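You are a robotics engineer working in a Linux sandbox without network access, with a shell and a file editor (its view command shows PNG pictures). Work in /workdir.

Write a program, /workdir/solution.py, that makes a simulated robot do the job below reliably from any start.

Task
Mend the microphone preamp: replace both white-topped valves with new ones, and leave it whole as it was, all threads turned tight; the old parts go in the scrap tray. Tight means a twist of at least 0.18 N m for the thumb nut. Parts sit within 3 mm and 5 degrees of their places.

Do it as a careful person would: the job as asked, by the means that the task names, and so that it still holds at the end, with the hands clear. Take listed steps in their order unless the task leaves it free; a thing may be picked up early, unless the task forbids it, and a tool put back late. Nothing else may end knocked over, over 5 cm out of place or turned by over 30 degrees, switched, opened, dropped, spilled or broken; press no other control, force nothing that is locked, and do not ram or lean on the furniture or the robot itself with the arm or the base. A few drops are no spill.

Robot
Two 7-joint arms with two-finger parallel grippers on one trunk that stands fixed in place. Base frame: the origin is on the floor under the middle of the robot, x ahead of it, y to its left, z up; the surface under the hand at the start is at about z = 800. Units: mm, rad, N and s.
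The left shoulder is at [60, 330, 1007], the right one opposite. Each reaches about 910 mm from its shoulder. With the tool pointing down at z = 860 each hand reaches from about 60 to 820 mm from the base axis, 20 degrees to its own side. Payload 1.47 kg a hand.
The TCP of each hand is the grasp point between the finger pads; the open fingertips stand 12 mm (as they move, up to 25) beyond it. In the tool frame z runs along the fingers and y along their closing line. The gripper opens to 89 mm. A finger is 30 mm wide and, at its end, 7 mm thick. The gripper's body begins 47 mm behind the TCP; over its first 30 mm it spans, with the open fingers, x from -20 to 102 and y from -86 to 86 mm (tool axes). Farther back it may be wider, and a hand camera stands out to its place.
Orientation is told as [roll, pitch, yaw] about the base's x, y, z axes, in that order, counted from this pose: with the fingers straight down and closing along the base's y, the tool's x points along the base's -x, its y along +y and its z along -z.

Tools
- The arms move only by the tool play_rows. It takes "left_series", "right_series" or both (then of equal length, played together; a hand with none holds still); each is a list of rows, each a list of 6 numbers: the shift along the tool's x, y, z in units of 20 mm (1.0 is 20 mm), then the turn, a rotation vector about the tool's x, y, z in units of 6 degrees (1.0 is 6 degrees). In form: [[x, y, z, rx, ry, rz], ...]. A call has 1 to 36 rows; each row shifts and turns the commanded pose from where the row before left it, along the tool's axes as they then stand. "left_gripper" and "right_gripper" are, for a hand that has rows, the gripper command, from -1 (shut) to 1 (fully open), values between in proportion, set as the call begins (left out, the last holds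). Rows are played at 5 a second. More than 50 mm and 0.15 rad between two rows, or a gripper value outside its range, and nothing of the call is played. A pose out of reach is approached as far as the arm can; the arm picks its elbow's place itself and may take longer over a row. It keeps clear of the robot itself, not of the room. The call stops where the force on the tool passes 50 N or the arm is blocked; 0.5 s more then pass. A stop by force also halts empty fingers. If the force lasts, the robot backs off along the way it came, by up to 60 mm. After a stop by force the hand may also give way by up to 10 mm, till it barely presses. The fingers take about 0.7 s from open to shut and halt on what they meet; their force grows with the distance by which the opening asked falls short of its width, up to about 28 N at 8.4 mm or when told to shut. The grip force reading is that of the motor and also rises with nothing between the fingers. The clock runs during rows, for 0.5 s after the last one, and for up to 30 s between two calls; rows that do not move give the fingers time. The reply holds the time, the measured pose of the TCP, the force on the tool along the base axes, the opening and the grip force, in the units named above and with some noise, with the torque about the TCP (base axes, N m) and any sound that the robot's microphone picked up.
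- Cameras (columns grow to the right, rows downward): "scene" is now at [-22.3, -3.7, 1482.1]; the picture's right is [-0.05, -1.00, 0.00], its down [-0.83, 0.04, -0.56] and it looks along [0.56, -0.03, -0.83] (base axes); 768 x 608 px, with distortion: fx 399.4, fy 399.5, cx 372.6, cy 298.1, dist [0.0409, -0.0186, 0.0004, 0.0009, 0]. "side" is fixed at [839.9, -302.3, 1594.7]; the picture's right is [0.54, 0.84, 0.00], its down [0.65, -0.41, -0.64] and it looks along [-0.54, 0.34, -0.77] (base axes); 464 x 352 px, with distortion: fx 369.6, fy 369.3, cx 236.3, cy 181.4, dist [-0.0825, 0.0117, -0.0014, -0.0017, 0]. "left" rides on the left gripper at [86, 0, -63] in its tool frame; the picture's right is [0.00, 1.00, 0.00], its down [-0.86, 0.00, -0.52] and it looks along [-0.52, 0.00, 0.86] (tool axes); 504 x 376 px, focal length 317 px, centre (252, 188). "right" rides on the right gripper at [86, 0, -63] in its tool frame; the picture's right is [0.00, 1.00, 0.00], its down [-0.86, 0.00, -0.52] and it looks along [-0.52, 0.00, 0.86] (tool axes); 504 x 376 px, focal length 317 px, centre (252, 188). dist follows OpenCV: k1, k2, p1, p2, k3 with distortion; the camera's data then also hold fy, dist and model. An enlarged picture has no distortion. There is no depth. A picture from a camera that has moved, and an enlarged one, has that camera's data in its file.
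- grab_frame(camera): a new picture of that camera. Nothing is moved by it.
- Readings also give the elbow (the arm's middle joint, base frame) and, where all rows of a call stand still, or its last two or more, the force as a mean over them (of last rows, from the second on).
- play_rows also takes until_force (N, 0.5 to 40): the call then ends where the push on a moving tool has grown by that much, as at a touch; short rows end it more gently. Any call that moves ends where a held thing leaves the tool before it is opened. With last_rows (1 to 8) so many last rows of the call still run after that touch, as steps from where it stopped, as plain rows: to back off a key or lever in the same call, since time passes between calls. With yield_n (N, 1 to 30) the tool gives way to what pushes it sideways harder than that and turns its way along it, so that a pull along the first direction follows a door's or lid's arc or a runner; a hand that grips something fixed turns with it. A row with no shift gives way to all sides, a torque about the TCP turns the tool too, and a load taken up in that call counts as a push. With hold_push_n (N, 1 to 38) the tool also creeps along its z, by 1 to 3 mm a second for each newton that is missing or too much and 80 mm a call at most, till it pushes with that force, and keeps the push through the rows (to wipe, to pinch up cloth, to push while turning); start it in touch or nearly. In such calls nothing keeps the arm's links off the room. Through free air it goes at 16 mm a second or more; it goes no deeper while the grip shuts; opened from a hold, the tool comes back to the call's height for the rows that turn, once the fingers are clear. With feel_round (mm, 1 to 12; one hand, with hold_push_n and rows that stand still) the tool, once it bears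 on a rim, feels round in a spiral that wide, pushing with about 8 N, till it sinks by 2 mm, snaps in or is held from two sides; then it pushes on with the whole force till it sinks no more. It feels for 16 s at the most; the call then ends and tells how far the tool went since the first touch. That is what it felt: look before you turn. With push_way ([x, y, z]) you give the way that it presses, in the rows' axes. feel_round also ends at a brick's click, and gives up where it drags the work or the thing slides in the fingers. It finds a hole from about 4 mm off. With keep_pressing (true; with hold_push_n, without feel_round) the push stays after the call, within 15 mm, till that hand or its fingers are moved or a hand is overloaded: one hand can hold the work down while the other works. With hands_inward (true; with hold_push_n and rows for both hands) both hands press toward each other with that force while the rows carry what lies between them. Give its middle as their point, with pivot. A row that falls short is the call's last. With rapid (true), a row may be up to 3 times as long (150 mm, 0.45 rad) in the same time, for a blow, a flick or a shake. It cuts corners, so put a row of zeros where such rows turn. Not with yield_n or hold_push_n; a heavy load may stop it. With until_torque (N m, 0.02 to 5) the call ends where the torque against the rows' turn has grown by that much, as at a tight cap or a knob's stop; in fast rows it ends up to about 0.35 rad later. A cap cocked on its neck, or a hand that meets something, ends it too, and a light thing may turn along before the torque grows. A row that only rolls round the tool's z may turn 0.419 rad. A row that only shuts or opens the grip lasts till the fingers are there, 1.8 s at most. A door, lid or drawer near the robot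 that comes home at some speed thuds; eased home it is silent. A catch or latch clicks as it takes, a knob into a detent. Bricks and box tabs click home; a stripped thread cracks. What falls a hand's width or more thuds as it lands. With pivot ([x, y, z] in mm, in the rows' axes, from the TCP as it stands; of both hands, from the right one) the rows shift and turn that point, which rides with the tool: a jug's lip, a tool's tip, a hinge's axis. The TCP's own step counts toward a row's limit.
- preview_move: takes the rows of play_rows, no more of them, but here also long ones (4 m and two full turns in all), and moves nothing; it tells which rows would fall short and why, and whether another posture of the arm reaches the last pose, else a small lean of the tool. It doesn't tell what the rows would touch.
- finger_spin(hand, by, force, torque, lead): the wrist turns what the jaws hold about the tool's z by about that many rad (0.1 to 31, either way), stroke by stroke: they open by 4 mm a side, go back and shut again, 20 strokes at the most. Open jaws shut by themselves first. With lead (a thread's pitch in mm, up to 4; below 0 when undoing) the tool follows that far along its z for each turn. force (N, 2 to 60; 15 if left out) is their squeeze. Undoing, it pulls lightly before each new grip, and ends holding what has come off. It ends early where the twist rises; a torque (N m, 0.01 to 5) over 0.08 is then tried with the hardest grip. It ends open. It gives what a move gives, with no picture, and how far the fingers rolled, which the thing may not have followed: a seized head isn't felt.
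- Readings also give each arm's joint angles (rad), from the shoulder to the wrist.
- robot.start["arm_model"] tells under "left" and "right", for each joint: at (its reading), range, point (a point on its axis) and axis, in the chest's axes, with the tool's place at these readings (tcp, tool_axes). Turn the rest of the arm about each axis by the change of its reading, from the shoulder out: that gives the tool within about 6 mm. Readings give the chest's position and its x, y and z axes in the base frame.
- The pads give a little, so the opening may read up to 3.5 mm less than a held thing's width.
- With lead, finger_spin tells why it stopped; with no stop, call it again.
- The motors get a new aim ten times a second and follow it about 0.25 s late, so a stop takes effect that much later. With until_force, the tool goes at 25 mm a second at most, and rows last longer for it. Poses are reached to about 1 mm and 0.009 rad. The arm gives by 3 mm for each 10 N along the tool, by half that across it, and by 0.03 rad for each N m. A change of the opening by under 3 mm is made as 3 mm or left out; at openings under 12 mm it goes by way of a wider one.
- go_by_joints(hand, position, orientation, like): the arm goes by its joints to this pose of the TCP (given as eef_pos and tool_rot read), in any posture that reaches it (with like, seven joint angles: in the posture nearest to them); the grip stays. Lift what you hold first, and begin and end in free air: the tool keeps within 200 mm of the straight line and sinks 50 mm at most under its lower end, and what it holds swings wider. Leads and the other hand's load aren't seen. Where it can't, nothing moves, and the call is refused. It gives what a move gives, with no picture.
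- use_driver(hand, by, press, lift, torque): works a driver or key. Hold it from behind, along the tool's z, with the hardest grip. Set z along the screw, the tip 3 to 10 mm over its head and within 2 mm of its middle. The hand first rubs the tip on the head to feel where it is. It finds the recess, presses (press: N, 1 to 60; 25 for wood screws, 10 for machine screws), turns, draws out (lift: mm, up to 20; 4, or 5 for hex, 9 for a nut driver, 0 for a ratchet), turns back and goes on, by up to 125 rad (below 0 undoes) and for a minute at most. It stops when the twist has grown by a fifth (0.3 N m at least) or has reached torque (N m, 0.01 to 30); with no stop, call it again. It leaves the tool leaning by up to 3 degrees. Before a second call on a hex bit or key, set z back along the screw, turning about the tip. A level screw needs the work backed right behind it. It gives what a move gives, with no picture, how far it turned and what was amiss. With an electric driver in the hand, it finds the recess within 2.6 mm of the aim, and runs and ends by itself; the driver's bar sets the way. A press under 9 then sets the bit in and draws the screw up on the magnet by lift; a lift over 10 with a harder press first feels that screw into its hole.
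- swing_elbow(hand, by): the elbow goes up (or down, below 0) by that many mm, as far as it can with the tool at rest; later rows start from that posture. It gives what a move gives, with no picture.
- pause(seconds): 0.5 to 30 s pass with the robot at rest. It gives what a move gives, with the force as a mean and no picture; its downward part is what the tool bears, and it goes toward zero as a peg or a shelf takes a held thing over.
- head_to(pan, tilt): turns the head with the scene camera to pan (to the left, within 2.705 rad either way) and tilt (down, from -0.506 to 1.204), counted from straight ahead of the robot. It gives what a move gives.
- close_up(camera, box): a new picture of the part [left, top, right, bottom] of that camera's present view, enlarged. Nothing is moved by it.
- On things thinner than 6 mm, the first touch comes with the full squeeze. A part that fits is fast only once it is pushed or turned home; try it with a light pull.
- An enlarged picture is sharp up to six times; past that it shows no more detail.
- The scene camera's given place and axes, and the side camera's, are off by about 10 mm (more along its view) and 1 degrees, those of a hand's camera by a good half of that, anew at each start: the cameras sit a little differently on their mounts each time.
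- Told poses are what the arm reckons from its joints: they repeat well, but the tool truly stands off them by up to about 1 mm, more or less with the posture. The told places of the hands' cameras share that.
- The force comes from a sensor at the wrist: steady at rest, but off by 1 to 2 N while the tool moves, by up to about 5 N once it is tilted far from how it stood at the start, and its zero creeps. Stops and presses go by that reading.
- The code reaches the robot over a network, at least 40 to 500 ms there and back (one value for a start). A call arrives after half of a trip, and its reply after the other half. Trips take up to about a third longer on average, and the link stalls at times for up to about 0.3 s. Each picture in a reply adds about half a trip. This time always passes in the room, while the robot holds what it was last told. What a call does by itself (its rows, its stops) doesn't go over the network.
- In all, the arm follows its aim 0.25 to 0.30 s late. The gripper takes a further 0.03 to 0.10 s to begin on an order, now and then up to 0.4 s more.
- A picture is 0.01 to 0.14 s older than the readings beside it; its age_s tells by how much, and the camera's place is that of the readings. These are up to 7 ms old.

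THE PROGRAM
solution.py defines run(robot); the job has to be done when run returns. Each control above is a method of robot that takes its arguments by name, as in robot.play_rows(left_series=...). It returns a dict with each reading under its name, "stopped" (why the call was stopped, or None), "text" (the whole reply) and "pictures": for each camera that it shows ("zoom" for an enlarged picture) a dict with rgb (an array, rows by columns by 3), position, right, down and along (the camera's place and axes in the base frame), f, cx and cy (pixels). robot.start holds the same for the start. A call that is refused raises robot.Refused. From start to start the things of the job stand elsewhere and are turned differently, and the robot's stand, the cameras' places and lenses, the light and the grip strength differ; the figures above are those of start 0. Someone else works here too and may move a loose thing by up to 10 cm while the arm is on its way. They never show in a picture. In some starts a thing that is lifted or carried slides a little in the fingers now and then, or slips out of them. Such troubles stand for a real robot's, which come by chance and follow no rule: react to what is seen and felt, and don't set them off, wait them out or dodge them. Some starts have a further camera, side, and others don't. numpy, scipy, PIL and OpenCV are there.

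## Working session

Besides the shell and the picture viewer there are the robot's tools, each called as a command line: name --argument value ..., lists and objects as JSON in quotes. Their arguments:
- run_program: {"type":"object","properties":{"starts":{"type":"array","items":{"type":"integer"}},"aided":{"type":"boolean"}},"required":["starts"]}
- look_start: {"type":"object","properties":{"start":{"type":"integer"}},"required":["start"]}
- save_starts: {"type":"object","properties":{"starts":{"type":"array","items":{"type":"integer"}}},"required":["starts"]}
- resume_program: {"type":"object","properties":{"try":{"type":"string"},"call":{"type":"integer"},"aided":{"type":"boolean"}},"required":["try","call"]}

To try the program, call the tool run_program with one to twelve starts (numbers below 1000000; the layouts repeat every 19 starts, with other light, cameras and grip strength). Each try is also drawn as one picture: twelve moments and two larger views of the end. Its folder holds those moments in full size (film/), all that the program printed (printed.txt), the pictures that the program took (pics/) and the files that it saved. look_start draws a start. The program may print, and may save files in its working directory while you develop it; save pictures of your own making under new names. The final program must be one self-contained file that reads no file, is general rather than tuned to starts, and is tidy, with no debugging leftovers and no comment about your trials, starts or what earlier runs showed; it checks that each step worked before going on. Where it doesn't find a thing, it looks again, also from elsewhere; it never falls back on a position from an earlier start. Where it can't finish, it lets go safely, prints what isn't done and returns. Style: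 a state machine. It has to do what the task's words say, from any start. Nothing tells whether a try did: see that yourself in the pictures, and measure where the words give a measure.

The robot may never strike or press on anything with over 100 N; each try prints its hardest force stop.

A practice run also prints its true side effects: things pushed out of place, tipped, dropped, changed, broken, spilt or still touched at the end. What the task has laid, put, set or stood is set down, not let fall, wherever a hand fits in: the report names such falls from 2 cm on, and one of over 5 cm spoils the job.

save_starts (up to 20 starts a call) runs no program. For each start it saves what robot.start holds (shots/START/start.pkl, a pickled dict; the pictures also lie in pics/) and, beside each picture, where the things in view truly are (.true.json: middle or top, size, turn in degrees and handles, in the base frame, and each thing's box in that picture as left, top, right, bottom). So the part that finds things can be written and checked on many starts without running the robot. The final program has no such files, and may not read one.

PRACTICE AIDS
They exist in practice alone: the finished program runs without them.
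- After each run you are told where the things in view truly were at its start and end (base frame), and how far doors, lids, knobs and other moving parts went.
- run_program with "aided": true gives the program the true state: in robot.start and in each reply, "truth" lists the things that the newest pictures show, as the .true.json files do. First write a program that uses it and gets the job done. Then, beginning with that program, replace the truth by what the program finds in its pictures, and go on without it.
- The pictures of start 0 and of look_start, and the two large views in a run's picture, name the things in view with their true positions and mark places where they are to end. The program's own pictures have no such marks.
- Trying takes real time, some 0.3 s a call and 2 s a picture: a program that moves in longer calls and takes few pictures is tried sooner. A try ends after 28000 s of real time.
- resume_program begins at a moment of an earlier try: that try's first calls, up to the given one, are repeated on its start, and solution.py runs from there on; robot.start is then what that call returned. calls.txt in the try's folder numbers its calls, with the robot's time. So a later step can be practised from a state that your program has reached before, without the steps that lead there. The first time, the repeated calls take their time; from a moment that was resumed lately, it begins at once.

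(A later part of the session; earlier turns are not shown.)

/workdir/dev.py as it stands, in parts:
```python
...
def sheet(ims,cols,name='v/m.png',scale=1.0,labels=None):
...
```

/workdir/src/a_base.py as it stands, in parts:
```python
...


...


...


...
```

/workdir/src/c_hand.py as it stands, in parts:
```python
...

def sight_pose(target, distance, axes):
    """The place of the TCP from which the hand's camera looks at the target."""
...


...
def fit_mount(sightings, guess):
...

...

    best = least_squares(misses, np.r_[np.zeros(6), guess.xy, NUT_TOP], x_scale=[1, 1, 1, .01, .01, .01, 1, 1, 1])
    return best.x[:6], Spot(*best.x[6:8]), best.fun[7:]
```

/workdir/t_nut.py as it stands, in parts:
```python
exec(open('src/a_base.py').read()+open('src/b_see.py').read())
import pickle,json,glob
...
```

```bash
cd /workdir; python3 - <<'E'
s=open('src/b_see.py').read()
s+='''

def edge_strength(view, log_rgb, spot, size, z):
    """How clearly the long edges of a level rectangle show."""
    along = np.linspace(-0.48, 0.48, 48) * size[0]
    strength = 0.0
    for side in (-0.5, 0.5):
        lines = [np.stack([along, np.full(48, side * size[1] + off), np.full(48, z)], axis=1) for off in (-1.2, 1.2)]
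        first, second = view.sample(spot.carry(np.array(lines)), log_rgb)
        strength += np.tanh(np.linalg.norm((first - second).reshape(6, 8, 3).mean(axis=1), axis=1) / 0.4).mean()
    return strength


def find_guard_turn(view, stud, span=np.pi / 2):
    """How the guard on the preamp is turned, within a span round the stud's yaw."""
    blur = max(0.7, 0.6 / view.pixel_size(stud.point(z=GUARD_TOP)))
    log_rgb = cv2.GaussianBlur(np.log(view.rgb + 8), (0, 0), blur)
    yaws = stud.yaw + np.arange(-span, span, 0.2 * DEG)
    strength = ndimage.gaussian_filter1d([edge_strength(view, log_rgb, Spot(stud.x, stud.y, yaw), GUARD_SIZE,
                                                        GUARD_TOP) for yaw in yaws], 2)
    return float(yaws[np.argmax(strength)])


def shadow_of(view, grid, points, z):
    """The cells at height z that a convex body hides from the view."""
    points = points[points[:, 2] < view.origin[2] - 10]
    mask = np.zeros(grid.shape, np.uint8)
    if len(points) > 2:
        cells = np.clip((view.onto(points, z)[:, 1::-1] - grid.low[::-1]) / grid.step, -2e4, 2e4)
        cv2.fillConvexPoly(mask, cv2.convexHull(np.rint(cells).astype(np.int32)), 1)
    return mask > 0


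def bare_bench(view, grid, open_cells):
    """Those of the open cells in which the view shows the bench's even grey."""
    log_rgb = cv2.GaussianBlur(np.log(view.plan(grid, TABLE) + 6), (0, 0), 1.6 / grid.step)
    light = log_rgb.mean(axis=-1)
    tint = log_rgb - light[..., None]
    slope = np.linalg.norm(np.gradient(log_rgb, grid.step, axis=(0, 1)), axis=(0, 3)) / np.sqrt(3)
    even = open_cells & (slope < 0.018) & (np.linalg.norm(tint, axis=-1) < 0.25)
    if even.sum() < 50:
        return even
    typical = even & (light >= np.median(light[even]))
    change = light - np.median(light[typical])
    return (even & (np.linalg.norm(tint - np.median(tint[typical], axis=0), axis=-1) < 0.09)
            & (change > -0.7) & (change < 0.3))


def largest_patch(mask):
    labels, count = ndimage.label(mask)
    return labels == 1 + np.argmax(np.bincount(labels.ravel())[1:]) if count else mask


def find_box(views, grid, colour, size, allowed):
    """A box of a given size and colour that stands on the bench, or None."""
    z = TABLE + size[2]
    patches = [largest_patch(cv2.morphologyEx(((colour(view.plan(grid, z)) > 0.5) & view.covers(grid.points(z))
                                               & allowed).astype(np.uint8), cv2.MORPH_CLOSE, grid.disc(3)))
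               for view in views]
    best = (0.45, None)
    for view, patch in zip(views, patches):
        if patch.sum() * grid.step ** 2 < 0.4 * size[0] * size[1]:
            continue
        (x, y), (long, wide), angle = cv2.minAreaRect(grid.place(np.argwhere(patch)).astype(np.float32))
        if not (abs(max(long, wide) / size[0] - 1) < 0.25 and abs(min(long, wide) / size[1] - 1) < 0.45):
            continue
        spot = Spot(x, y, (angle + 90 * (wide > long)) * DEG)
        spot, fall = fit_outline(view, colour(view.rgb), corners(size) + UP * TABLE, spot, (4.0, 1.0))
        best = max(best, (fall - 0.0005 * np.linalg.norm(spot.xy - view.origin[:2]), spot), key=lambda pair: pair[0])
    return best[1]


def spot_valves(view, grid, bare, allowed):
    """Places where something as large as a lying valve breaks the bare bench, as (score, spot)."""
    light = np.log(brightness(view.plan(grid, TABLE + VALVE_RADIUS)))
    weight = cv2.GaussianBlur(bare.astype(np.float32), (0, 0), 12 / grid.step)
    bench = cv2.GaussianBlur(light * bare, (0, 0), 12 / grid.step) / (weight + 1e-6)
    other = ramp(cv2.dilate(abs(light - bench), np.ones((2, 2))), 0.1, 0.45) * (allowed & ~bare & (weight > 0.02))
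    kernel = Grid.around((0, 0), 44, grid.step)
    scores = []
    yaws = np.arange(0, np.pi, 10 * DEG)
    for yaw in yaws:
        along, across = np.moveaxis(abs(Spot(0, 0, yaw).own(kernel.points(0))[..., :2]), -1, 0)
        outside = np.maximum(along - 28, across - VALVE_RADIUS)
        rim = (outside > 3) & (outside < 11)
        scores.append((mean_in(other, (along < 24) & (across < 8)) - 1.3 * mean_in(other, rim))
                      * ramp(mean_in(bare, rim), 0.1, 0.3))
    score, found = np.max(scores, axis=0), []
    while score.max() > 0.4:
        index = peak(score)
        spot = Spot(*grid.place(index), yaws[np.argmax([each[index] for each in scores])])
        found.append((float(score[index]), spot))
        along, across = np.moveaxis(abs(spot.own(grid.points(0))[..., :2]), -1, 0)
        score[(along < 45) & (across < 20)] = 0
    return found


def valve_marks():
    """What a valve shows, as pairs of points of which the second is the lighter one.

    A point is (from the pins' ends, sideways, toward the viewer). Gives the pairs and the part each belongs to."""
    parts = []
    rims = [[(height + step, 9.6 * np.sin(arc), 9.6 * np.cos(arc)), (height, 9.6 * np.sin(arc), 9.6 * np.cos(arc))]
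            for height in (15.0, 39.3) for arc in np.linspace(-1.1, 1.1, 9) for step in (-1.6, 1.6)]
    parts.append(rims)
    heights = np.linspace(42.5, 57.5, 12)
    radii = np.interp(heights, [42, 48, 52, 55, 56, 60], [11, 11, 9.2, 5.5, 2.6, 0])
    slopes = np.arctan(-np.gradient(radii, heights))
    parts.append([[(height + gap * np.sin(slope), side * (radius + gap * np.cos(slope)), 0) for gap in (-1.2, 1.2)]
                  for height, radius, slope in zip(heights, radii, slopes) for side in (-1, 1)])
    for radius in (6.0, VALVE_RADIUS):
        parts.append([[(height, side * (radius + gap), 0) for gap in (-1.2, 1.2)]
                      for height in np.linspace(18, 36, 8) for side in (-1, 1)])
    return np.concatenate(parts), np.concatenate([[index] * len(part) for index, part in enumerate(parts)])


VALVE_PAIRS, VALVE_PARTS = valve_marks()
VALVE_WEIGHTS = (np.array([0.35, 0.35, 0.15, 0.15]) / np.bincount(VALVE_PARTS))[VALVE_PARTS]


def valve_match(view, log_light, middles, ways):
    """How well valves with these middles, and these ways from pins to top, match the picture (at most 1)."""
    sideways = np.cross(ways, view.origin - middles)
    sideways /= np.linalg.norm(sideways, axis=-1, keepdims=True)
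    axes = np.stack([ways, sideways, np.cross(sideways, ways)], axis=1)
    points = middles[:, None] + (VALVE_PAIRS.reshape(-1, 3) - [VALVE_LENGTH / 2, 0, 0]) @ axes
    pixels = view.project(points)
    light = ndimage.map_coordinates(log_light, [pixels[..., 1], pixels[..., 0]], order=1, mode="nearest")
    return np.tanh((light[:, 1::2] - light[:, ::2]) / 0.3) @ VALVE_WEIGHTS


def valve_light(view, point, blur):
    return cv2.GaussianBlur(np.log(brightness(view.rgb) + 6), (0, 0), max(0.5, blur / view.pixel_size(point)))


def find_valve(view, near, reach=6.0, sweep=12 * DEG, z=TABLE + VALVE_RADIUS):
    """A lying valve close to a spot, either way round. Gives its spot (yaw: from pins to top) and its match."""
    def match(log_light, poses):
        poses = np.atleast_2d(poses)
        yaws = near.yaw + poses[:, 2] / 25
        return valve_match(view, log_light, near.carry(np.c_[poses[:, :2], np.full(len(poses), z)]),
                           np.stack([np.cos(yaws), np.sin(yaws), 0 * yaws], axis=1))

    rough, sharp = (valve_light(view, near.point(z=z), blur) for blur in (0.7, 0.4))
    results = []
    for flip in (0, np.pi):
        poses = np.array(list(itertools.product(np.arange(-reach - 3, reach + 3.1, 1.0), np.arange(-reach, reach + 0.1, 1.5),
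                                                25 * (flip + np.arange(-sweep, sweep + 0.01, 4 * DEG)))))
        start = poses[np.argmax(np.concatenate([match(rough, some) for some in np.array_split(poses, 20)]))]
        results.append(minimize(lambda pose: -match(sharp, pose)[0], start, method="Nelder-Mead", options=dict(
            initial_simplex=start + np.vstack([np.zeros(3), np.eye(3) * 0.7]), xatol=0.05, fatol=1e-4)))
    best = min(results, key=lambda result: result.fun)
    return Spot(*near.point(*best.x[:2])[:2], wrap(near.yaw + best.x[2] / 25)), -best.fun
'''
open('src/b_see.py','w').write(s)
s=open('src/c_hand.py').read()
s=s.replace('''def sight_pose(''','''def finger_points(opening, side):
    """Points on one finger and its links, in the tool's axes; the lowest lie closest together."""
    tip, inner = fingertip(opening), opening / 2
    points = []
    for height in (0, 5, 10, 15, 22, 30, 40, 52):
        thickness = np.interp(height, [0, 9, 14, 35, 52], [7, 7, 13, 13, 19])
        points += [(x, side * y, tip - height) for x in np.linspace(-15, 15, 11 if height < 16 else 5)
                   for y in (inner, inner + thickness)]
    knuckle = np.array([62 + 0.36 * (opening - 22), -45])
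    for y, z in [*np.linspace([inner + 19, tip - 52], knuckle, 5)[1:], knuckle - [0, 20]]:
        points += [(x, side * y, z) for x in (-15, 0, 15)]
    return np.array(points)


def hand_points(opening):
    """Points on the whole hand: fingers, body, camera and wrist."""
    body = [(x * half, y, z) for half, z in ((21, -47), (30, -75), (37, -105), (40, -140))
            for x in (-1, 0, 1) for y in np.linspace(-53, 53, 7)]
    camera = list(itertools.product((50, 72, 88, 104), (-16, 0, 16), (-50, -70, -90)))
    wrist = [circle(50, z, 12) for z in range(-170, -310, -25)]
    return np.vstack([finger_points(opening, -1), finger_points(opening, 1), body, camera, *wrist])


def sight_pose(''')
s=s.replace('''x_scale=[1, 1, 1, .01, .01, .01, 1, 1, 1])
    return best.x[:6], Spot(*best.x[6:8]), best.fun[7:]''','''loss="soft_l1", f_scale=2,
                         x_scale=[1, 1, 1, 0.01, 0.01, 0.01, 1, 1, 1])
    return best.x[:6], Spot(*best.x[6:8]), best.fun[7:]''')
open('src/c_hand.py','w').write(s)
E
cat > t.py <<'E'
from dev import *
import time
ims=[];lab=[];E=[]
for n,d in surveys():
    m,xy=d['cal']['left']; nut=Spot(*xy); T=list(d['truth'].values()); t0=time.time()
    tr=lambda nm:[t for t in T if t['name']==nm and 'size' in t and t['size']][0]
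    V={k:View(p,m) for k,p in d['views']}; S=[V[k] for k in V if k[0]=='s']
    nut.yaw=find_guard_turn(V['left6'],nut); y2=find_guard_turn(V['s1'],Spot(*xy)); y3=find_guard_turn(V['left0'],Spot(*xy))
    g=Grid((nut.x-300,nut.y-200),(nut.x+450,nut.y+260),2.0)
    bodies=[nut.carry(corners([232,132,52])+[0,-29,TABLE]),nut.carry(corners([187,53,90])+[0,0,CHASSIS_TOP]),nut.carry(corners([210,55,62])+[0,-65,CHASSIS_TOP])]
    opens=[];bares=[]
    for v in S:
        A=np.stack([-(v.picture['down']*0.8557+v.picture['along']*0.5175),v.picture['right'],-0.5175*v.picture['down']+0.8557*v.picture['along']],1); p=v.picture['position']-A@CAMERA
        o=v.covers(g.points(TABLE))
        for b in bodies: o&=~shadow_of(v,g,b,TABLE)
        for sd in(-1,1): o&=~cv2.dilate(shadow_of(v,g,finger_points(89,sd)[:-9]@A.T+p,TABLE).astype('u1'),g.disc(14)).astype(bool)
        opens.append(o); bares.append(bare_bench(v,g,o))
    bare=largest_patch(np.any(bares,0))
    top=np.zeros(g.shape,'u1'); cv2.fillConvexPoly(top,cv2.convexHull(np.argwhere(bare)[:,::-1].astype('i4')),1); top=top>0
    tray=find_box(S,g,redness,TRAY_SIZE,top); holder=find_box(S,g,yellowness,HOLDER_SIZE,top)
    def err(sp,t): return None if sp is None else np.r_[sp.xy-t['centre'][:2],wrap(sp.yaw-t['yaw']*DEG,np.pi)/DEG].round(1)
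    C=[]
    for v,o,b in zip(S,opens,bares):
        o=o&(cv2.dilate(top.astype('u1'),g.disc(12))>0)
        for sp,sz in((tray,TRAY_SIZE),(holder,HOLDER_SIZE)):
            if sp: o&=~shadow_of(v,g,sp.carry(corners(sz+[3,3,0])+UP*TABLE),811)
        C+=[(s,sp,v) for s,sp in spot_valves(v,g,b,o)]
    C.sort(key=lambda c:-c[0]); K=[]
    for c in C:
        if all(c[1].gap(k[1])>20 for k in K): K.append(c)
    vs=[t for t in T if 'topped valve' in t['name'] and t.get('tilt',0)>45]
    print(n[-2:],'yaw',[round(wrap(y-tr('valve guard')['yaw']*DEG,np.pi)/DEG,1) for y in(nut.yaw,y2,y3)],'tray',err(tray,tr('scrap tray')),'holder',err(holder,tr('valve holder')),round(time.time()-t0,1))
    for s,sp,v in K:
        t=min(vs,key=lambda t:np.linalg.norm(sp.xy-t['centre'][:2])); f,q=find_valve(v,sp)
        line=f'   {s:.2f} {err(sp,t)} wide {q:.2f} {(f.xy-t["centre"][:2]).round(1)} {f.yaw/DEG:.0f}/{t["yaw"]:.0f}'
        for k in V:
            if k[0] in 'vw' and np.linalg.norm(V[k].project(sp.point(z=811))-[252,188])<90:
                f,q=find_valve(V[k],sp); line+=f' | {k} {q:.2f} {(f.xy-t["centre"][:2]).round(1)} {f.yaw/DEG:.0f}'
        print(line)
    ims.append((bare*0.6+top*0.4)[::-1,::-1]); lab.append(n[-2:])
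sheet(ims,6,labels=lab,scale=0.8)
E
python3 t.py
```

```text
19 yaw [-0.2, 0.0, -0.2] tray [ 1.   0.  -0.3] holder None 1.5
   0.91 [-103.7 -184.3   24. ] wide 0.14 [ -96.4 -181.5] 5/-14
   0.91 [ 2.3 -0.3 -6. ] wide 0.83 [ 1.5 -0.4] -14/-14 | v1 0.81 [1.3 0.1] -14 | w1 0.69 [1.  0.8] -14
   0.89 [-1.7 -2.3  2. ] wide 0.57 [-0.9 -0. ] 20/18 | v0 0.82 [-0.2  0.8] 18 | w0 0.81 [1.  1.3] 18
   0.82 [-235.7  -96.3   72. ] wide 0.29 [-239.9  -95.2] -86/18
   0.76 [ -69.7 -194.3  -86. ] wide 0.28 [ -72.3 -191.3] -90/-14
   0.74 [-157.7 -348.3   72. ] wide 0.29 [-159.1 -352.3] 78/18
   0.73 [ 108.3 -140.3   14. ] wide 0.28 [ 105.5 -146.3] 4/-14
   0.71 [-113.7 -348.3   72. ] wide 0.29 [-109.3 -343.2] -85/18
   0.70 [   2.3 -138.3   14. ] wide 0.28 [   4.1 -140.9] -172/-14
   0.69 [-133.7 -334.3  -18. ] wide 0.37 [-126.4 -340.7] 8/18
   0.65 [-147.7 -186.3   24. ] wide 0.22 [-155.2 -194.3] -179/-14
   0.62 [-81.7 -20.3  14. ] wide 0.27 [-72.9 -15.3] 180/-14
   0.60 [-219.7 -234.3  -76. ] wide 0.20 [-216.7 -232.9] 89/-14
   0.60 [20.3 -6.3 52. ] wide 0.27 [12.9 -9.1] 75/18 | v0 0.23 [11.7 -7.4] 65 | w0 0.30 [13.3 -9.3] 72
   0.58 [  54.3 -140.3   14. ] wide 0.24 [  60.8 -145.6] -0/-14
   0.57 [-111.7  -40.3  -66. ] wide 0.35 [-120.   -33.7] -92/-14
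   0.55 [-151.7  -92.3  -18. ] wide 0.27 [-153.6  -92.6] -0/18
   0.55 [-239.7 -348.3   72. ] wide 0.20 [-245.3 -353.6] 92/18
   0.51 [ 178.3 -186.3  -76. ] wide 0.23 [ 182.2 -182.4] -99/-14
   0.51 [-237.7 -156.3   72. ] wide 0.19 [-241.6 -156.5] -102/18
   0.51 [-29.7 -28.3  -6. ] wide 0.25 [-23.5 -36. ] 155/-14
   0.50 [-209.7 -300.3   72. ] wide 0.21 [-209.8 -307.5] -98/18
   0.46 [-205.7 -348.3   72. ] wide 0.21 [-201. -346.] 89/18
   0.45 [-43.7 -66.3  14. ] wide 0.16 [-47.4 -72.4] 1/-14
   0.45 [-67.7 -64.3  14. ] wide 0.17 [-68.9 -66. ] 5/-14
   0.43 [-239.7 -302.3   72. ] wide 0.23 [-245.6 -311.8] -88/18
   0.42 [ -19.7 -116.3  -18. ] wide 0.17 [ -17.4 -118.7] -179/18
   0.40 [-147.7  -74.3  -76. ] wide 0.12 [-155.2  -67.7] 92/-14
21 yaw [0.0, 0.0, 0.2] tray [-1.1  0.5  0.2] holder None 1.5
   0.83 [267.2 -63.4 -45. ] wide 0.16 [262.4 -56.7] 97/135
   0.83 [ 3.2 -1.4 -5. ] wide 0.70 [-1.5  0.9] 134/135
   0.82 [-1.8  1.6 -8. ] wide 0.72 [-0.9  0.6] -170/-172
   0.76 [139.2  48.6  45. ] wide 0.22 [138.6  54.3] -176/135
   0.73 [ 533.2 -177.4  -45. ] wide 0.25 [ 529.  -178.8] -95/135
   0.71 [115.2  68.6 -45. ] wide 0.25 [108.9  66. ] 96/135
   0.68 [ 421.2 -129.4   45. ] wide 0.28 [ 414.  -131.2] -1/135
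   0.67 [211.2  68.6 -45. ] wide 0.24 [212.2  65. ] 80/135
   0.65 [177.2  90.6  45. ] wide 0.28 [169.3  84.1] -12/135
   0.64 [ 297.2 -139.4  -75. ] wide 0.24 [ 294.8 -149.4] 78/135
   0.64 [177.2  46.6  45. ] wide 0.22 [187.8  53.7] -173/135
   0.58 [ 357.2 -129.4   45. ] wide 0.28 [ 355.1 -130.3] -1/135
   0.55 [ 535.2 -251.4  -45. ] wide 0.18 [ 536.8 -242.2] -86/135
   0.51 [ 581.2 -177.4  -45. ] wide 0.27 [ 576.2 -171.8] -88/135
   0.50 [265.2 -83.4 -45. ] wide 0.11 [267.6 -95.9] 89/135
   0.48 [ 497.2 -179.4  -45. ] wide 0.24 [ 492.  -172.2] -88/135
   0.48 [ 333.2 -129.4   45. ] wide 0.24 [ 324.4 -130.9] -0/135
   0.46 [-33.8  27.6  82. ] wide 0.26 [-41.1  21.7] 85/-172
   0.45 [ 573.2 -251.4  -45. ] wide 0.17 [ 579.4 -246.8] -103/135
   0.43 [237.2 -13.4  45. ] wide 0.19 [246.2  -8.9] -174/135
   0.41 [ 445.2 -219.4  -45. ] wide 0.17 [ 448.7 -224.7] -79/135
   0.41 [ 493.2 -245.4  -45. ] wide 0.17 [ 491.6 -235.7] -91/135
22 yaw [0.4, 0.4, 0.2] tray [ 1.7 -0.4 -0.1] holder [ 1.4 -0.6 -0. ] 1.5
   0.96 [1.5 1.4 7. ] wide 0.75 [1.3 0.1] 81/83 | v0 0.83 [ 1.4 -0.1] 83 | w0 0.71 [ 2.1 -0.4] 84
   0.94 [ 2.5 -0.6 -1. ] wide 0.76 [ 1.8 -0.2] 52/51 | v1 0.85 [ 1.8 -0.7] 51 | w1 0.75 [1.5 0. ] 53
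   0.84 [  94.5 -152.6   39. ] wide 0.31 [  93.8 -148.7] 100/51
   0.84 [ 547.5 -148.6    7. ] wide 0.33 [ 544.  -143.7] -87/83
   0.80 [ 509.5 -148.6    7. ] wide 0.30 [ 506.4 -145. ] -89/83
   0.80 [ 335.5 -100.6  -83. ] wide 0.23 [ 328.6 -106.7] 179/83
   0.79 [ 591.5 -140.6    7. ] wide 0.33 [ 590.7 -143.4] -89/83
   0.78 [ 154.5 -148.6   39. ] wide 0.23 [ 156.1 -157.2] -83/51
   0.76 [-80.5  29.4   7. ] wide 0.26 [-82.3  31.6] 101/83
   0.74 [ 433.5 -100.6  -83. ] wide 0.25 [ 433.6 -106.6] 3/83
   0.74 [-80.5  75.4   7. ] wide 0.28 [-85.4  71.9] 92/83
   0.69 [  70.5 -132.6  -51. ] wide 0.33 [  64.4 -137.2] 175/51
   0.67 [  46.5 -152.6   39. ] wide 0.32 [  50.1 -160.4] -93/51
   0.66 [ 309.5 -176.6    7. ] wide 0.28 [ 308.4 -172.9] -84/83
   0.66 [ 361.5 -100.6  -83. ] wide 0.26 [ 358.7 -106.6] 177/83
   0.59 [ 545.5 -210.6    7. ] wide 0.23 [ 551.4 -217.7] 99/83
   0.56 [ 507.5 -210.6    7. ] wide 0.20 [ 501.9 -205. ] 87/83
   0.55 [ -4.5  53.4 -83. ] wide 0.29 [-0.7 56. ] -170/83
   0.53 [ 41.5 181.4 -83. ] wide 0.20 [ 38.8 187.7] 0/83
   0.52 [ 591.5 -186.6    7. ] wide 0.26 [ 587.3 -188.5] 90/83
   0.50 [ 53.5  51.4 -83. ] wide 0.24 [57.7 57.3] -168/83
   0.48 [285.5 -40.6  17. ] wide 0.14 [277.6 -43.2] 101/83
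   0.44 [  8.5 -66.6  -1. ] wide 0.23 [  8.5 -76. ] 50/51
   0.43 [307.5 181.4 -83. ] wide 0.16 [302.6 187.3] -180/83
   0.41 [279.5   5.4   7. ] wide 0.12 [273.2  -1.6] 101/83
   0.41 [331.5 181.4 -83. ] wide 0.19 [323.4 186.9] -2/83
23 yaw [-0.2, -0.2, 0.0] tray [-0.1 -0.7  0. ] holder None 1.5
   0.96 [-2.2 -3.7  2. ] wide 0.75 [ 0.2 -1.5] -133/-132 | v0 0.67 [-0.5 -1.1] -132 | w0 0.64 [-0.2 -0.8] -132
   0.95 [-308.2   72.3   56. ] wide 0.31 [-310.1   70.6] 91/-146
   0.81 [  15.8 -117.7  -34. ] wide 0.17 [  10.9 -123.5] 5/-146
   0.80 [ 3.8  0.3 16. ] wide 0.42 [-1.9  0.8] -142/-146 | v1 0.55 [-1.2  0.2] -143 | w1 0.51 [-0.4 -1.7] -148
   0.79 [103.8 -77.7 -34. ] wide 0.35 [104.4 -81.4] 179/-146
   0.78 [211.8 -77.7 -34. ] wide 0.36 [205.7 -81.5] -0/-146
   0.76 [-124.2  106.3   56. ] wide 0.31 [-135.2   99.5] 95/-146
   0.73 [-122.2 -155.7   56. ] wide 0.25 [-116.3 -155.3] 93/-146
   0.70 [  37.8 -137.7   66. ] wide 0.23 [  30.5 -135. ] 115/-146
   0.69 [ -2.2  20.3 -74. ] wide 0.29 [-3.8 21.3] -55/-146 | v1 0.35 [ 1.6 15.7] -54 | w1 0.32 [-7.4 15.4] -52
   0.68 [-310.2 -129.7   56. ] wide 0.30 [-315.8 -120. ] 87/-146
   0.68 [181.8 -75.7 -34. ] wide 0.29 [180.  -81.8] 180/-146
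   0.67 [ 283.8 -123.7   56. ] wide 0.28 [ 280.8 -117.9] -89/-146
   0.67 [-18.2 -47.7  26. ] wide 0.15 [-22.3 -41.6] -101/-146
   0.67 [-96.2  36.3 -48. ] wide 0.24 [-97.9  30.5] -180/-132
   0.65 [-14.2  44.3  22. ] wide 0.33 [-20.3  40. ] 78/-132
   0.60 [149.8 -75.7 -34. ] wide 0.32 [154.5 -81.4] -180/-146
   0.60 [-44.2  68.3 -58. ] wide 0.28 [-51.6  63.6] -23/-132
   0.56 [-308.2  118.3   56. ] wide 0.24 [-314.7  108.8] -97/-146
   0.54 [-44.2  28.3 -48. ] wide 0.23 [-37.5  30.2] 179/-132
   0.54 [-86.2  76.3 -58. ] wide 0.20 [-95.   84.2] -6/-132
   0.50 [-206.2 -161.7  -34. ] wide 0.39 [-209.7 -164.2] -8/-146
   0.50 [-276.2 -115.7   56. ] wide 0.22 [-270.2 -119.5] 83/-146
   0.49 [-310.2 -175.7   56. ] wide 0.19 [-314.7 -173.5] 91/-146
   0.45 [-164.2   48.3   42. ] wide 0.28 [-172.6   42.4] -106/-132
   0.45 [-280.2 -161.7   56. ] wide 0.20 [-279.7 -152.4] -87/-146
   0.43 [ -16.2 -125.7  -34. ] wide 0.31 [ -18.3 -131.3] -1/-146
   0.43 [-58.2  64.3 -34. ] wide 0.17 [-59.9  60.8] -177/-146
   0.42 [  89.8 -133.7   66. ] wide 0.09 [  87.9 -124.6] 92/-146
24 yaw [-0.2, -0.6, -0.4] tray [0.7 0.6 0. ] holder [0.6 1.2 0.1] 1.5
   0.93 [ 2.5 -1.1  1. ] wide 0.70 [1.3 0.7] -112/-111 | v1 0.80 [1.5 0.3] -111 | w1 0.71 [1.6 0.1] -112
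   0.86 [ 2.5 -1.1  6. ] wide 0.59 [-2.4 -4. ] -41/-36
   0.82 [ -43.5 -101.1   21. ] wide 0.14 [-48.6 -92.8] 99/-111
   0.79 [-235.5 -123.1  -54. ] wide 0.45 [-242.  -128.8] 90/-36
   0.74 [  -1.5 -259.1   21. ] wide 0.28 [  -6.9 -259.3] 98/-111
   0.72 [-153.5 -347.1  -54. ] wide 0.27 [-156.7 -350. ] -98/-36
   0.72 [ 160.5 -181.1  -69. ] wide 0.23 [ 170.5 -188.3] 1/-111
   0.71 [-129.5 -335.1   36. ] wide 0.43 [-135.2 -338.5] 175/-36
   0.70 [-157.5 -265.1   21. ] wide 0.30 [-152.7 -262.4] 92/-111
   0.69 [  66.5 -181.1  -69. ] wide 0.28 [  68.6 -187. ] -179/-111
   0.68 [ -27.5 -225.1  -59. ] wide 0.21 [ -24.7 -229.5] 4/-111
   0.67 [ 248.5 -231.1   21. ] wide 0.26 [ 245.  -227.6] 92/-111
   0.67 [-233.5 -289.1  -54. ] wide 0.18 [-239.1 -296.3] 102/-36
   0.65 [-151.5 -289.1   21. ] wide 0.20 [-148.8 -293.7] -93/-111
   0.61 [-235.5 -341.1  -54. ] wide 0.29 [-241.6 -334.3] -92/-36
   0.54 [ 116.5 -181.1  -69. ] wide 0.22 [ 110.4 -182.5] -168/-111
   0.53 [-233.5  -99.1  -54. ] wide 0.33 [-238.   -91.3] 89/-36
   0.52 [  40.5 -249.1   21. ] wide 0.02 [  34.8 -249.8] 98/-111
   0.48 [-93.5 -93.1  36. ] wide 0.26 [-94.6 -91. ] -1/-36
   0.47 [-235.5 -169.1  -54. ] wide 0.37 [-241.5 -158.1] 89/-36
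   0.46 [-161.5   36.9   36. ] wide 0.18 [-161.    42.5] -3/-36
   0.44 [  -3.5 -289.1   11. ] wide 0.25 [ -10.2 -295.3] -101/-111
   0.43 [-197.5 -275.1  -74. ] wide 0.22 [-194.9 -285.4] 78/-36
   0.43 [-73.5  36.9  36. ] wide 0.18 [-68.7  42.7] -176/-36
   0.42 [-233.5  -77.1  -54. ] wide 0.36 [-240.9  -84.5] -94/-36
   0.40 [-205.5 -327.1  -54. ] wide 0.19 [-203.6 -332.7] 103/-36
26 yaw [-0.2, -0.2, -0.2] tray [-0.2  1.8  0. ] holder [-0.1  2.1 -0. ] 1.4
   0.95 [ 0.2  1.3 10. ] wide 0.63 [0.5 1.1] -102/-100 | v0 0.64 [1.  1.1] -99 | w0 0.60 [0.8 1.2] -99
   0.92 [2.2 1.3 2. ] wide 0.60 [-0.2  2. ] 26/28 | v1 0.68 [-0.1  2. ] 29 | w1 0.61 [-0.2  2.1] 29
   0.88 [-317.8   51.3   10. ] wide 0.29 [-321.    62.6] 85/-100
   0.85 [ -9.8  19.3 -80. ] wide 0.27 [-17.6  15.5] -10/-100 | v0 0.37 [-10.7  12.9] -4 | w0 0.32 [-17.7  13.9] -8
   0.81 [-129.8 -186.7   10. ] wide 0.21 [-126.6 -181.9] -93/-100
   0.79 [ 94.2 -88.7 -80. ] wide 0.36 [ 95.4 -93.1] 180/-100
   0.75 [-23.8 -72.7  10. ] wide 0.16 [-29.4 -69.6] -92/-100
   0.74 [200.2 -88.7 -80. ] wide 0.34 [194.6 -93.6] 1/-100
   0.74 [-235.8 -190.7   10. ] wide 0.33 [-236.9 -192.5] 76/-100
   0.73 [   8.2 -142.7   10. ] wide 0.21 [   9.4 -144.9] 79/-100
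   0.73 [ -3.8 -20.7 -40. ] wide 0.30 [-12.4 -20.6] 32/-100 | v0 0.28 [ -4.8 -21.6] 62 | w0 0.29 [ -0.  -11.4] 54
   0.69 [-187.8 -190.7   20. ] wide 0.34 [-190.3 -183. ] -84/-100
   0.68 [-215.8 -174.7  -80. ] wide 0.43 [-220.2 -175.5] -9/-100
   0.67 [-317.8   73.3   10. ] wide 0.25 [-324.2   65.1] -91/-100
   0.66 [-319.8 -152.7   10. ] wide 0.29 [-325.6 -161.9] 87/-100
   0.62 [-319.8 -106.7   10. ] wide 0.26 [-325.4 -113.3] -87/-100
   0.57 [172.2 -88.7 -80. ] wide 0.24 [178.8 -94.8] 3/-100
   0.57 [  38.2 -200.7   10. ] wide 0.18 [  31.3 -201.1] -98/-100
   0.56 [140.2 -88.7 -80. ] wide 0.30 [149.7 -93.4] -0/-100
   0.56 [ 272.2 -132.7   10. ] wide 0.20 [ 278.5 -133.8] -91/-100
   0.51 [-319.8 -200.7   10. ] wide 0.22 [-325.9 -192. ] 86/-100
   0.51 [-71.8  41.3 -80. ] wide 0.26 [-75.1  40.4] -179/-100
   0.51 [  72.2 -168.7   10. ] wide 0.13 [  83.3 -179.7] 90/-100
   0.50 [-133.8   91.3   10. ] wide 0.27 [-142.1   80.8] 108/-100
   0.50 [-317.8  119.3   10. ] wide 0.15 [-324.8  125.3] 88/-100
   0.48 [-283.8 -122.7    0. ] wide 0.19 [-283.9 -120.5] -110/-100
   0.47 [-315.8   97.3   10. ] wide 0.23 [-321.1   97.1] 86/-100
   0.46 [ -21.8 -184.7   10. ] wide 0.25 [ -18.9 -180.7] 89/-100
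   0.46 [-317.8   27.3   10. ] wide 0.22 [-325.    28.8] 89/-100
   0.45 [-283.8 -200.7   10. ] wide 0.21 [-290.  -203.7] 84/-100
   0.45 [-289.8 -168.7   10. ] wide 0.20 [-289.8 -162.7] 94/-100
28 yaw [0.2, -0.2, 0.2] tray [-0.7  1.1  0.2] holder None 1.5
   0.93 [-3.2 -1.2  0. ] wide 0.72 [-0.6  0.2] -130/-130 | v1 0.78 [-1.   0.6] -130 | w1 0.75 [-0.4  0.7] -130
   0.80 [  0.8  -2.2 -75. ] wide 0.82 [-1.4  0.5] 165/-105 | v0 0.86 [-0.9  0.5] 165 | w0 0.87 [-1.2  0.3] 165
   0.80 [  12.8 -145.2  -50. ] wide 0.30 [  15.5 -149.6] 177/-130
   0.77 [ 118.8 -143.2  -50. ] wide 0.27 [ 117.5 -149.1] 0/-130
   0.77 [-147.2 -256.2   15. ] wide 0.25 [-142.1 -247.3] 95/-105
   0.76 [-253.2 -262.2   15. ] wide 0.28 [-250.6 -262.5] 94/-105
   0.72 [ 194.8 -191.2   40. ] wide 0.27 [ 194.6 -197.3] 98/-130
   0.72 [-333.2  -32.2   15. ] wide 0.27 [-339.5  -37.1] -85/-105
   0.71 [ -73.2 -201.2   40. ] wide 0.20 [ -70.4 -199.7] 75/-130
   0.69 [-231.2 -252.2  -75. ] wide 0.39 [-238.3 -249. ] -14/-105
   0.69 [-43.2 -74.2  15. ] wide 0.16 [-51.8 -67.1] 80/-105
   0.67 [-207.2 -266.2   25. ] wide 0.34 [-208.3 -268. ] 101/-105
   0.63 [-335.2 -250.2   15. ] wide 0.31 [-341.9 -244. ] 84/-105
   0.63 [-79.2  15.8 -75. ] wide 0.19 [-76.9   9.4] 2/-105
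   0.63 [-125.2 -264.2   15. ] wide 0.18 [-125.7 -266.9] 84/-105
   0.63 [-335.2  -10.2   15. ] wide 0.21 [-337.9   -5.2] -102/-105
   0.62 [-335.2 -192.2   15. ] wide 0.24 [-337.8 -196.9] -100/-105
   0.60 [-335.2  -56.2   15. ] wide 0.20 [-338.1  -63.3] 101/-105
   0.58 [  64.8 -143.2  -50. ] wide 0.23 [  65.7 -144.9] -170/-130
   0.55 [ -43.2 -144.2   15. ] wide 0.09 [ -46.6 -146.4] -94/-105
   0.54 [-335.2 -146.2   15. ] wide 0.18 [-337.9 -153.8] -99/-105
   0.53 [-11.2  17.8 -15. ] wide 0.33 [-10.1  19.7] -112/-105 | v0 0.34 [-7.9 12.8] -106 | w0 0.30 [-12.6  16.1] -124
   0.50 [-97.2  35.8  25. ] wide 0.26 [-96.5  29.3] 101/-105
   0.50 [ -15.2 -223.2   40. ] wide 0.00 [ -18.7 -216.3] 83/-130
   0.48 [-63.2  57.8 -65. ] wide 0.20 [-58.7  65.2] -171/-105
   0.48 [-335.2   53.8   15. ] wide 0.17 [-341.8   51.8] 88/-105
   0.47 [-201.2   -8.2  -75. ] wide 0.26 [-207.7   -8.1] 1/-105
   0.46 [-33.2  61.8 -75. ] wide 0.26 [-38.4  57.3] -7/-105
   0.45 [ 192.8 -255.2   40. ] wide 0.18 [ 189.4 -262.5] 77/-130
   0.45 [ -43.2 -120.2   15. ] wide 0.12 [ -51.  -109.9] -80/-105
   0.45 [-299.2 -192.2   -5. ] wide 0.21 [-295.  -198.1] 64/-105
   0.45 [-175.2  119.8  -75. ] wide 0.17 [-171.7  126.3] -176/-105
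   0.44 [-259.2  119.8  -75. ] wide 0.20 [-263.   125.5] -0/-105
   0.44 [-259.2   -6.2  -75. ] wide 0.23 [-249.5   -3.9] -5/-105
   0.44 [-69.2 119.8 -75. ] wide 0.19 [-64.4 125.4] -178/-105
   0.44 [ 28.8 119.8 -75. ] wide 0.16 [ 34.5 125.6] -179/-105
   0.42 [-307.2 -244.2   15. ] wide 0.19 [-304.4 -252.8] 103/-105
30 yaw [-0.2, -0.4, -0.2] tray [ 1.6  0.8 -0.4] holder None 1.4
   0.92 [ 4.3 -3.8  9. ] wide 0.68 [0.7 1. ] -98/-99 | v1 0.76 [0.8 0.7] -99 | w1 0.75 [1.4 0.6] -100
   0.82 [2.3 1.2 3. ] wide 0.76 [2.2 1.3] 117/117 | v0 0.83 [1.1 0.5] 116 | w0 0.74 [2.  1.5] 119
   0.80 [-47.7  24.2   9. ] wide 0.32 [-42.9  22.8] 90/-99
   0.77 [  56.3 -177.8  -81. ] wide 0.35 [  57.9 -181.6] 178/-99
   0.77 [ 238.3 -223.8    9. ] wide 0.28 [ 234.2 -224.9] -95/-99
   0.77 [ -11.7 -271.8    9. ] wide 0.23 [ -17.4 -266.4] 102/-99
   0.74 [-167.7 -261.8    9. ] wide 0.23 [-161.9 -267.9] 94/-99
   0.73 [-353.7  -19.8    9. ] wide 0.17 [-360.3  -18.5] -87/-99
   0.73 [-45.7 -77.8   9. ] wide 0.15 [-53.1 -71.8] 101/-99
   0.73 [ 164.3 -177.8  -81. ] wide 0.33 [ 160.  -181.2] 0/-99
   0.72 [-353.7  -65.8    9. ] wide 0.17 [-356.6  -69.5] -98/-99
   0.70 [-353.7 -219.8    9. ] wide 0.23 [-356.6 -231.5] -99/-99
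   0.70 [ -59.7 -221.8  -71. ] wide 0.14 [ -50.9 -217.6] 7/-99
   0.68 [-143.7 -279.8    9. ] wide 0.19 [-147.1 -281.2] 83/-99
   0.64 [-85.7 -34.8  63. ] wide 0.21 [-86.3 -40.6] -11/117
   0.63 [-271.7 -277.8   19. ] wide 0.30 [-269.5 -277.8] 95/-99
   0.59 [-249.7 -261.8  -81. ] wide 0.39 [-258.2 -263.4] -14/-99
   0.59 [ -23.7 -235.8  -11. ] wide 0.22 [ -28.9 -235.7] 67/-99
   0.58 [ 272.3 -225.8    9. ] wide 0.19 [ 275.3 -227.9] 97/-99
   0.56 [-147.7   22.2    9. ] wide 0.25 [-149.    19.4] 95/-99
   0.56 [-121.7    2.2  -81. ] wide 0.18 [-124.    -2.8] -11/-99
   0.55 [-353.7 -111.8    9. ] wide 0.17 [-360.4 -103.6] -87/-99
   0.55 [-69.7   4.2 -81. ] wide 0.24 [-66.9   6.5] -174/-99
   0.54 [ 102.3 -175.8  -81. ] wide 0.29 [ 100.9 -181.4] -180/-99
   0.53 [-355.7 -271.8    9. ] wide 0.28 [-360.5 -262.3] 85/-99
   0.52 [-117.7  -36.8   63. ] wide 0.25 [-116.6  -43.9] -2/117
   0.47 [  26.3 -267.8    9. ] wide 0.01 [  19.5 -262.8] -93/-99
   0.47 [ -43.7 -123.8   19. ] wide 0.11 [ -49.4 -116.8] 100/-99
   0.46 [-353.7 -173.8    9. ] wide 0.14 [-360.  -185.1] -88/-99
   0.46 [ -45.7 -143.8    9. ] wide 0.09 [ -47.  -146.9] 82/-99
   0.44 [-311.7 -197.8  -31. ] wide 0.21 [-306.1 -200. ] -133/-99
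   0.44 [-91.7 -37.8 -81. ] wide 0.16 [-87.2 -39.5] 5/-99
   0.43 [-81.7  29.2  63. ] wide 0.16 [-76.3  33.7] -176/117
   0.41 [-323.7 -279.8    9. ] wide 0.20 [-327.9 -283.4] 93/-99
   0.41 [-353.7   26.2    9. ] wide 0.12 [-360.    29.7] 90/-99
   0.41 [-187.7   29.2   63. ] wide 0.16 [-183.8   33.2] -178/117
33 yaw [-0.4, -0.4, -0.6] tray [-0.9  0.1 -0.1] holder None 1.4
   0.95 [2.3 1.4 7. ] wide 0.77 [-0.8  0.6] 82/83 | v0 0.82 [-0.6  0.6] 83 | w0 0.69 [-1.1  0.6] 82
   0.85 [  -3.7 -228.6  -83. ] wide 0.18 [  -8.8 -228.7] -8/83
   0.79 [  86.3 -190.6  -83. ] wide 0.37 [  88.7 -193. ] 178/83
   0.78 [-43.7 -80.6   7. ] wide 0.16 [-47.8 -85.2] 99/83
   0.78 [-1.7 -0.6 -1. ] wide 0.68 [-1.4  0.1] 130/131 | v1 0.72 [-1.1  0.4] 131 | w1 0.58 [-1.4 -0.3] 133
   0.77 [  14.3 -246.6    7. ] wide 0.29 [  13.2 -240.2] -100/83
   0.77 [  -1.7 -256.6  -41. ] wide 0.29 [   3.5 -267.7] -94/131
   0.74 [ 194.3 -188.6  -83. ] wide 0.38 [ 189.3 -192.7] 0/83
   0.71 [-35.7  23.4 -23. ] wide 0.25 [-27.3  28.7] -130/83
   0.69 [  62.3 -276.6    7. ] wide 0.05 [  70.3 -290.9] -109/83
   0.67 [52.3 53.4 49. ] wide 0.19 [48.4 58. ] 170/131
   0.66 [-189.7 -228.6  -41. ] wide 0.29 [-195.1 -224.6] 90/131
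   0.62 [ 154.3 -186.6  -83. ] wide 0.30 [ 145.7 -193.3] 2/83
   0.61 [ 268.3 -236.6    7. ] wide 0.26 [ 264.1 -232. ] 91/83
   0.57 [ -85.7 -266.6   49. ] wide 0.37 [ -89.7 -269.3] -11/131
   0.56 [-59.7  47.4 -83. ] wide 0.24 [-68.1  42.3] -16/83
   0.50 [-55.7   7.4 -83. ] wide 0.25 [-48.   11.3] -172/83
   0.49 [ 18.3  35.4 -41. ] wide 0.21 [24.1 31.4] -90/131
   0.49 [-157.7 -220.6  -41. ] wide 0.19 [-154.5 -218.2] -90/131
   0.47 [-159.7 -256.6  -41. ] wide 0.30 [-165.7 -252.9] -98/131
   0.47 [ -31.7 -232.6  -73. ] wide 0.12 [ -25.3 -227.1] 6/83
   0.46 [ -43.7 -150.6    7. ] wide 0.09 [ -47.1 -145.4] -86/83
   0.46 [-187.7 -182.6  -41. ] wide 0.27 [-195.3 -189.4] 89/131
   0.45 [-191.7 -276.6  -31. ] wide 0.20 [-196.3 -273.4] 88/131
   0.44 [-187.7  -20.6  -41. ] wide 0.11 [-189.6  -22.2] -83/131
   0.43 [ -41.7 -126.6   17. ] wide 0.13 [ -47.9 -123.6] 95/83
   0.42 [ 62.3 -34.6  49. ] wide 0.18 [ 54.4 -36.1] 178/131
35 yaw [0.0, -0.4, -0.2] tray [-1.2 -0.6 -0. ] holder None 1.4
   0.89 [ 0.7 -6.5  2. ] wide 0.66 [-0.5  0.3] -22/-22 | v0 0.78 [-1.   0.3] -23 | w0 0.83 [-1.  -0.5] -22
   0.80 [ -51.3 -331.5   33. ] wide 0.20 [ -45.  -322.7] 94/57
   0.78 [-235.3  -97.5   33. ] wide 0.25 [-240.3  -95.9] -83/57
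   0.76 [-3.3  2.5 83. ] wide 0.74 [-0.3  0.3] 146/57 | v1 0.82 [-0.8  0.5] 147 | w1 0.65 [-0.6  0.9] 148
   0.74 [-155.3 -333.5   33. ] wide 0.30 [-160.  -337.7] -95/57
   0.72 [  4.7 -69.5 -57. ] wide 0.22 [  7.9 -75.4] -179/57
   0.71 [  88.7 -287.5   33. ] wide 0.23 [  90.5 -291.4] 79/57
   0.70 [ 192.7 -276.5   12. ] wide 0.34 [ 184.5 -278. ] 0/-22
   0.70 [-111.3 -335.5   33. ] wide 0.34 [-111.5 -347.2] -99/57
   0.69 [ -25.3 -333.5   33. ] wide 0.20 [ -28.4 -335.2] 81/57
   0.69 [-133.3 -319.5  -57. ] wide 0.41 [-139.3 -324.4] 176/57
   0.69 [  80.7 -270.5   22. ] wide 0.32 [  80.7 -276.5] -179/-22
   0.65 [ 164.7 -270.5   22. ] wide 0.21 [ 170.  -273.4] -12/-22
   0.62 [  74.7 -333.5   33. ] wide 0.19 [  77.  -327.7] 97/57
   0.61 [-237.3 -275.5   33. ] wide 0.26 [-243.4 -280.8] -91/57
   0.61 [  68.7 -289.5   33. ] wide 0.21 [  62.5 -294. ] -80/57
   0.57 [-237.3 -341.5   33. ] wide 0.24 [-243.7 -336. ] 90/57
   0.56 [  98.7 -339.5   33. ] wide 0.27 [ 100.3 -340.3] 81/57
   0.56 [-237.3 -229.5   33. ] wide 0.21 [-243.3 -233.3] -90/57
   0.55 [ 58.7 -79.5 -77. ] wide 0.20 [ 57.1 -82.6] 162/57
   0.51 [ 126.7 -270.5   22. ] wide 0.28 [ 129.3 -276.7] -179/-22
   0.51 [-157.3  -75.5  -57. ] wide 0.29 [-150.9  -76.9] 180/57
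   0.50 [-101.3  -79.5  -57. ] wide 0.24 [-107.9  -77. ] 180/57
   0.48 [ 58.7 -39.5 -77. ] wide 0.26 [ 52.3 -42.2] -27/57
   0.45 [  54.7 -181.5   33. ] wide 0.14 [  45.8 -183. ] 93/57
   0.44 [-11.3 -49.5  33. ] wide 0.25 [-11.8 -50.1] 83/57
   0.44 [ -3.3 -98.5 -68. ] wide 0.28 [ -11.3 -104.7] 74/-22
   0.43 [-203.3 -265.5   23. ] wide 0.25 [-199. -274.] 81/57
   0.42 [-235.3   -9.5   33. ] wide 0.14 [-243.1   -7.9] 83/57
   0.41 [ 156.7 -289.5   33. ] wide 0.11 [ 163.  -295.4] -75/57
   0.41 [-209.3 -325.5   33. ] wide 0.18 [-207.9 -316.4] -89/57
36 yaw [0.0, 0.0, 0.2] tray [-0.5  1.3  0. ] holder [-0.1  2.   0. ] 1.4
   0.85 [   5.  -147.3  -72. ] wide 0.19 [   3.8 -147.4] -14/72
   0.83 [  97.  -105.3  -72. ] wide 0.32 [  96.9 -111.2] 176/72
   0.80 [-1.   3.7  3. ] wide 0.62 [0.7 3.1] 131/127 | v0 0.52 [ 3.5 -2.1] -55 | w0 0.61 [0.2 2.4] 125
   0.76 [-135.    80.7   18. ] wide 0.26 [-138.6   80. ] -79/72
   0.76 [-1.   2.7 -2. ] wide 0.61 [1.3 1.4] 75/72 | v1 0.53 [3.4 1. ] 79 | w1 0.47 [3.1 0.6] 72
   0.72 [ 217.  -109.3  -82. ] wide 0.28 [ 207.5 -110.6] 179/72
   0.71 [-315.    38.7   18. ] wide 0.27 [-317.3   38.4] -104/72
   0.71 [  35.  -169.3   28. ] wide 0.32 [  34.6 -175.2] 96/72
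   0.70 [-233.  -207.3   18. ] wide 0.32 [-231.2 -207.5] 95/72
   0.66 [-123.  -209.3   18. ] wide 0.19 [-117.9 -211.8] 86/72
   0.63 [ 157.  -105.3  -72. ] wide 0.23 [ 156.6 -106.4] -169/72
   0.62 [-191.  -207.3   28. ] wide 0.39 [-188.5 -209.1] 104/72
   0.61 [-39.  -91.3  18. ] wide 0.17 [-37.1 -80.4] 91/72
   0.61 [-131.  -189.3   18. ] wide 0.21 [-127.5 -187.8] -76/72
   0.60 [-37.   -5.3  18. ] wide 0.24 [-43.4  -6. ] 105/72
   0.59 [-211.  -191.3  -72. ] wide 0.33 [-218.5 -194.3] -167/72
   0.56 [-315.   -49.3   18. ] wide 0.23 [-322.3  -56.6] 88/72
   0.56 [-315.    84.7   18. ] wide 0.25 [-322.    92.6] -88/72
   0.54 [-315.  -155.3   18. ] wide 0.31 [-322.4 -162.8] -86/72
   0.53 [-317.  -203.3   18. ] wide 0.25 [-322.6 -208.9] 87/72
   0.50 [ 241.  -183.3   28. ] wide 0.19 [ 247.4 -181.2] -93/72
   0.49 [  13.  -167.3   18. ] wide 0.19 [   6.2 -166.3] -103/72
   0.47 [-315.   130.7   18. ] wide 0.24 [-322.2  126.9] 88/72
   0.47 [-69.   28.7 -72. ] wide 0.22 [-76.4  27.3] 0/72
   0.47 [-285.  -149.3   18. ] wide 0.20 [-284.3 -152.9] -105/72
   0.45 [-315.  -109.3   18. ] wide 0.27 [-322.7 -111. ] 88/72
   0.44 [  73.  -181.3   18. ] wide 0.04 [  78.4 -190.9] 91/72
   0.44 [-249.    42.7   68. ] wide 0.25 [-252.6   48.1] -53/72
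   0.43 [-285.  -211.3   18. ] wide 0.21 [-288.3 -217.9] -98/72
   0.43 [ -5.  -24.3 -87. ] wide 0.29 [-11.  -20.8] 38/127
   0.42 [-263.   178.7  -72. ] wide 0.20 [-258.9  182.6] -2/72
   0.41 [-135.   126.7   18. ] wide 0.21 [-139.6  117.7] -84/72
   0.40 [-27.   11.7  83. ] wide 0.36 [-23.7   9. ] 23/127
37 yaw [0.6, 0.6, 0.4] tray [-0.1 -1.4  0.1] holder None 1.5
   0.95 [ -13.1 -265.9  -65. ] wide 0.27 [  -7.  -260.4] -95/-25
   0.94 [ 3.9 -3.9 -2. ] wide 0.53 [ 0.8 -1.2] 1/2 | v0 0.79 [ 0.8 -0.2] 3 | w0 0.72 [ 0.6 -0.8] 2
   0.82 [-225.1 -283.9  -55. ] wide 0.29 [-227.8 -283.1] 105/-25
   0.81 [-254.1 -213.9   88. ] wide 0.05 [-249.5 -220.4] -83/2
   0.73 [-256.1  -81.9   88. ] wide 0.29 [-260.9  -86.6] 88/2
   0.73 [ -5.1 -87.9 -55. ] wide 0.17 [-11.8 -81.2] 110/-25
   0.73 [-167.1 -287.9  -65. ] wide 0.25 [-170.2 -286.4] -90/-25
   0.72 [ -13.1 -235.9  -45. ] wide 0.31 [ -16.8 -238.4] 111/-25
   0.70 [  8.9   2.1 -65. ] wide 0.65 [ 3.8 -2.1] 69/-25 | v1 0.46 [ 6.3 -1.7] 78 | w1 0.40 [6.3 0. ] 79
   0.69 [-49.1  18.1  25. ] wide 0.26 [-58.5  13.7] -14/-25
   0.69 [ 158.9 -177.9   25. ] wide 0.28 [ 156.  -182.5] 1/-25
   0.68 [-150.1 -327.9   -2. ] wide 0.33 [-157.9 -332.1] 177/2
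   0.68 [  50.9 -177.9   25. ] wide 0.27 [  51.1 -184.1] 178/-25
   0.64 [  24.9 -265.9  -65. ] wide 0.02 [  18. -263.] -91/-25
   0.63 [-57.1 -19.9  25. ] wide 0.18 [-60.7 -26.1] -168/-25
   0.60 [ 272.9 -225.9  -65. ] wide 0.27 [ 269.1 -218.7] -87/-25
   0.60 [-256.1 -313.9   88. ] wide 0.04 [-249.7 -316.8] -81/2
   0.58 [ 11.9 -43.9  -2. ] wide 0.21 [ 21.7 -50.9] -168/2
   0.57 [  7.9 -81.9  -2. ] wide 0.19 [  3.1 -88. ] -172/2
   0.56 [-15.1 -19.9  25. ] wide 0.23 [-23.  -14.1] -4/-25
   0.56 [-172.1 -347.9  -82. ] wide 0.37 [-171.2 -354. ] -90/2
   0.55 [ 112.9 -175.9   25. ] wide 0.22 [ 106.1 -179.1] -169/-25
   0.55 [  34.9 -197.9  -65. ] wide 0.29 [  37.9 -195.7] -90/-25
   0.52 [ 236.9 -221.9  -65. ] wide 0.24 [ 231.8 -225.2] -96/-25
   0.50 [-178.1  -89.9   -2. ] wide 0.24 [-184.4  -86.8] 180/2
   0.49 [  -1.1 -133.9  -55. ] wide 0.13 [  -7.6 -129.2] 103/-25
   0.45 [-212.1 -261.9   48. ] wide 0.22 [-203.1 -261.1] -139/2
   0.45 [  34.9 -297.9  -65. ] wide 0.20 [  39.2 -291.6] 95/-25
   0.45 [-254.1 -359.9   88. ] wide 0.14 [-244.  -366.8] -99/2
   0.43 [-11.1   0.1 -65. ] wide 0.34 [-8.7  6.5] -94/-25 | v1 0.29 [-8.2  1.5] -98 | w1 0.35 [-6.5 -5.1] -96
   0.43 [ -21.1 -297.9  -65. ] wide 0.18 [ -23.9 -294.8] -84/-25
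   0.42 [ 232.9 -297.9  -65. ] wide 0.16 [ 226.4 -289.5] 85/-25
   0.41 [-222.1 -349.9   88. ] wide 0.20 [-219.1 -341.7] 90/2
   0.40 [ 272.9 -271.9  -65. ] wide 0.18 [ 270.  -265.9] 95/-25
```

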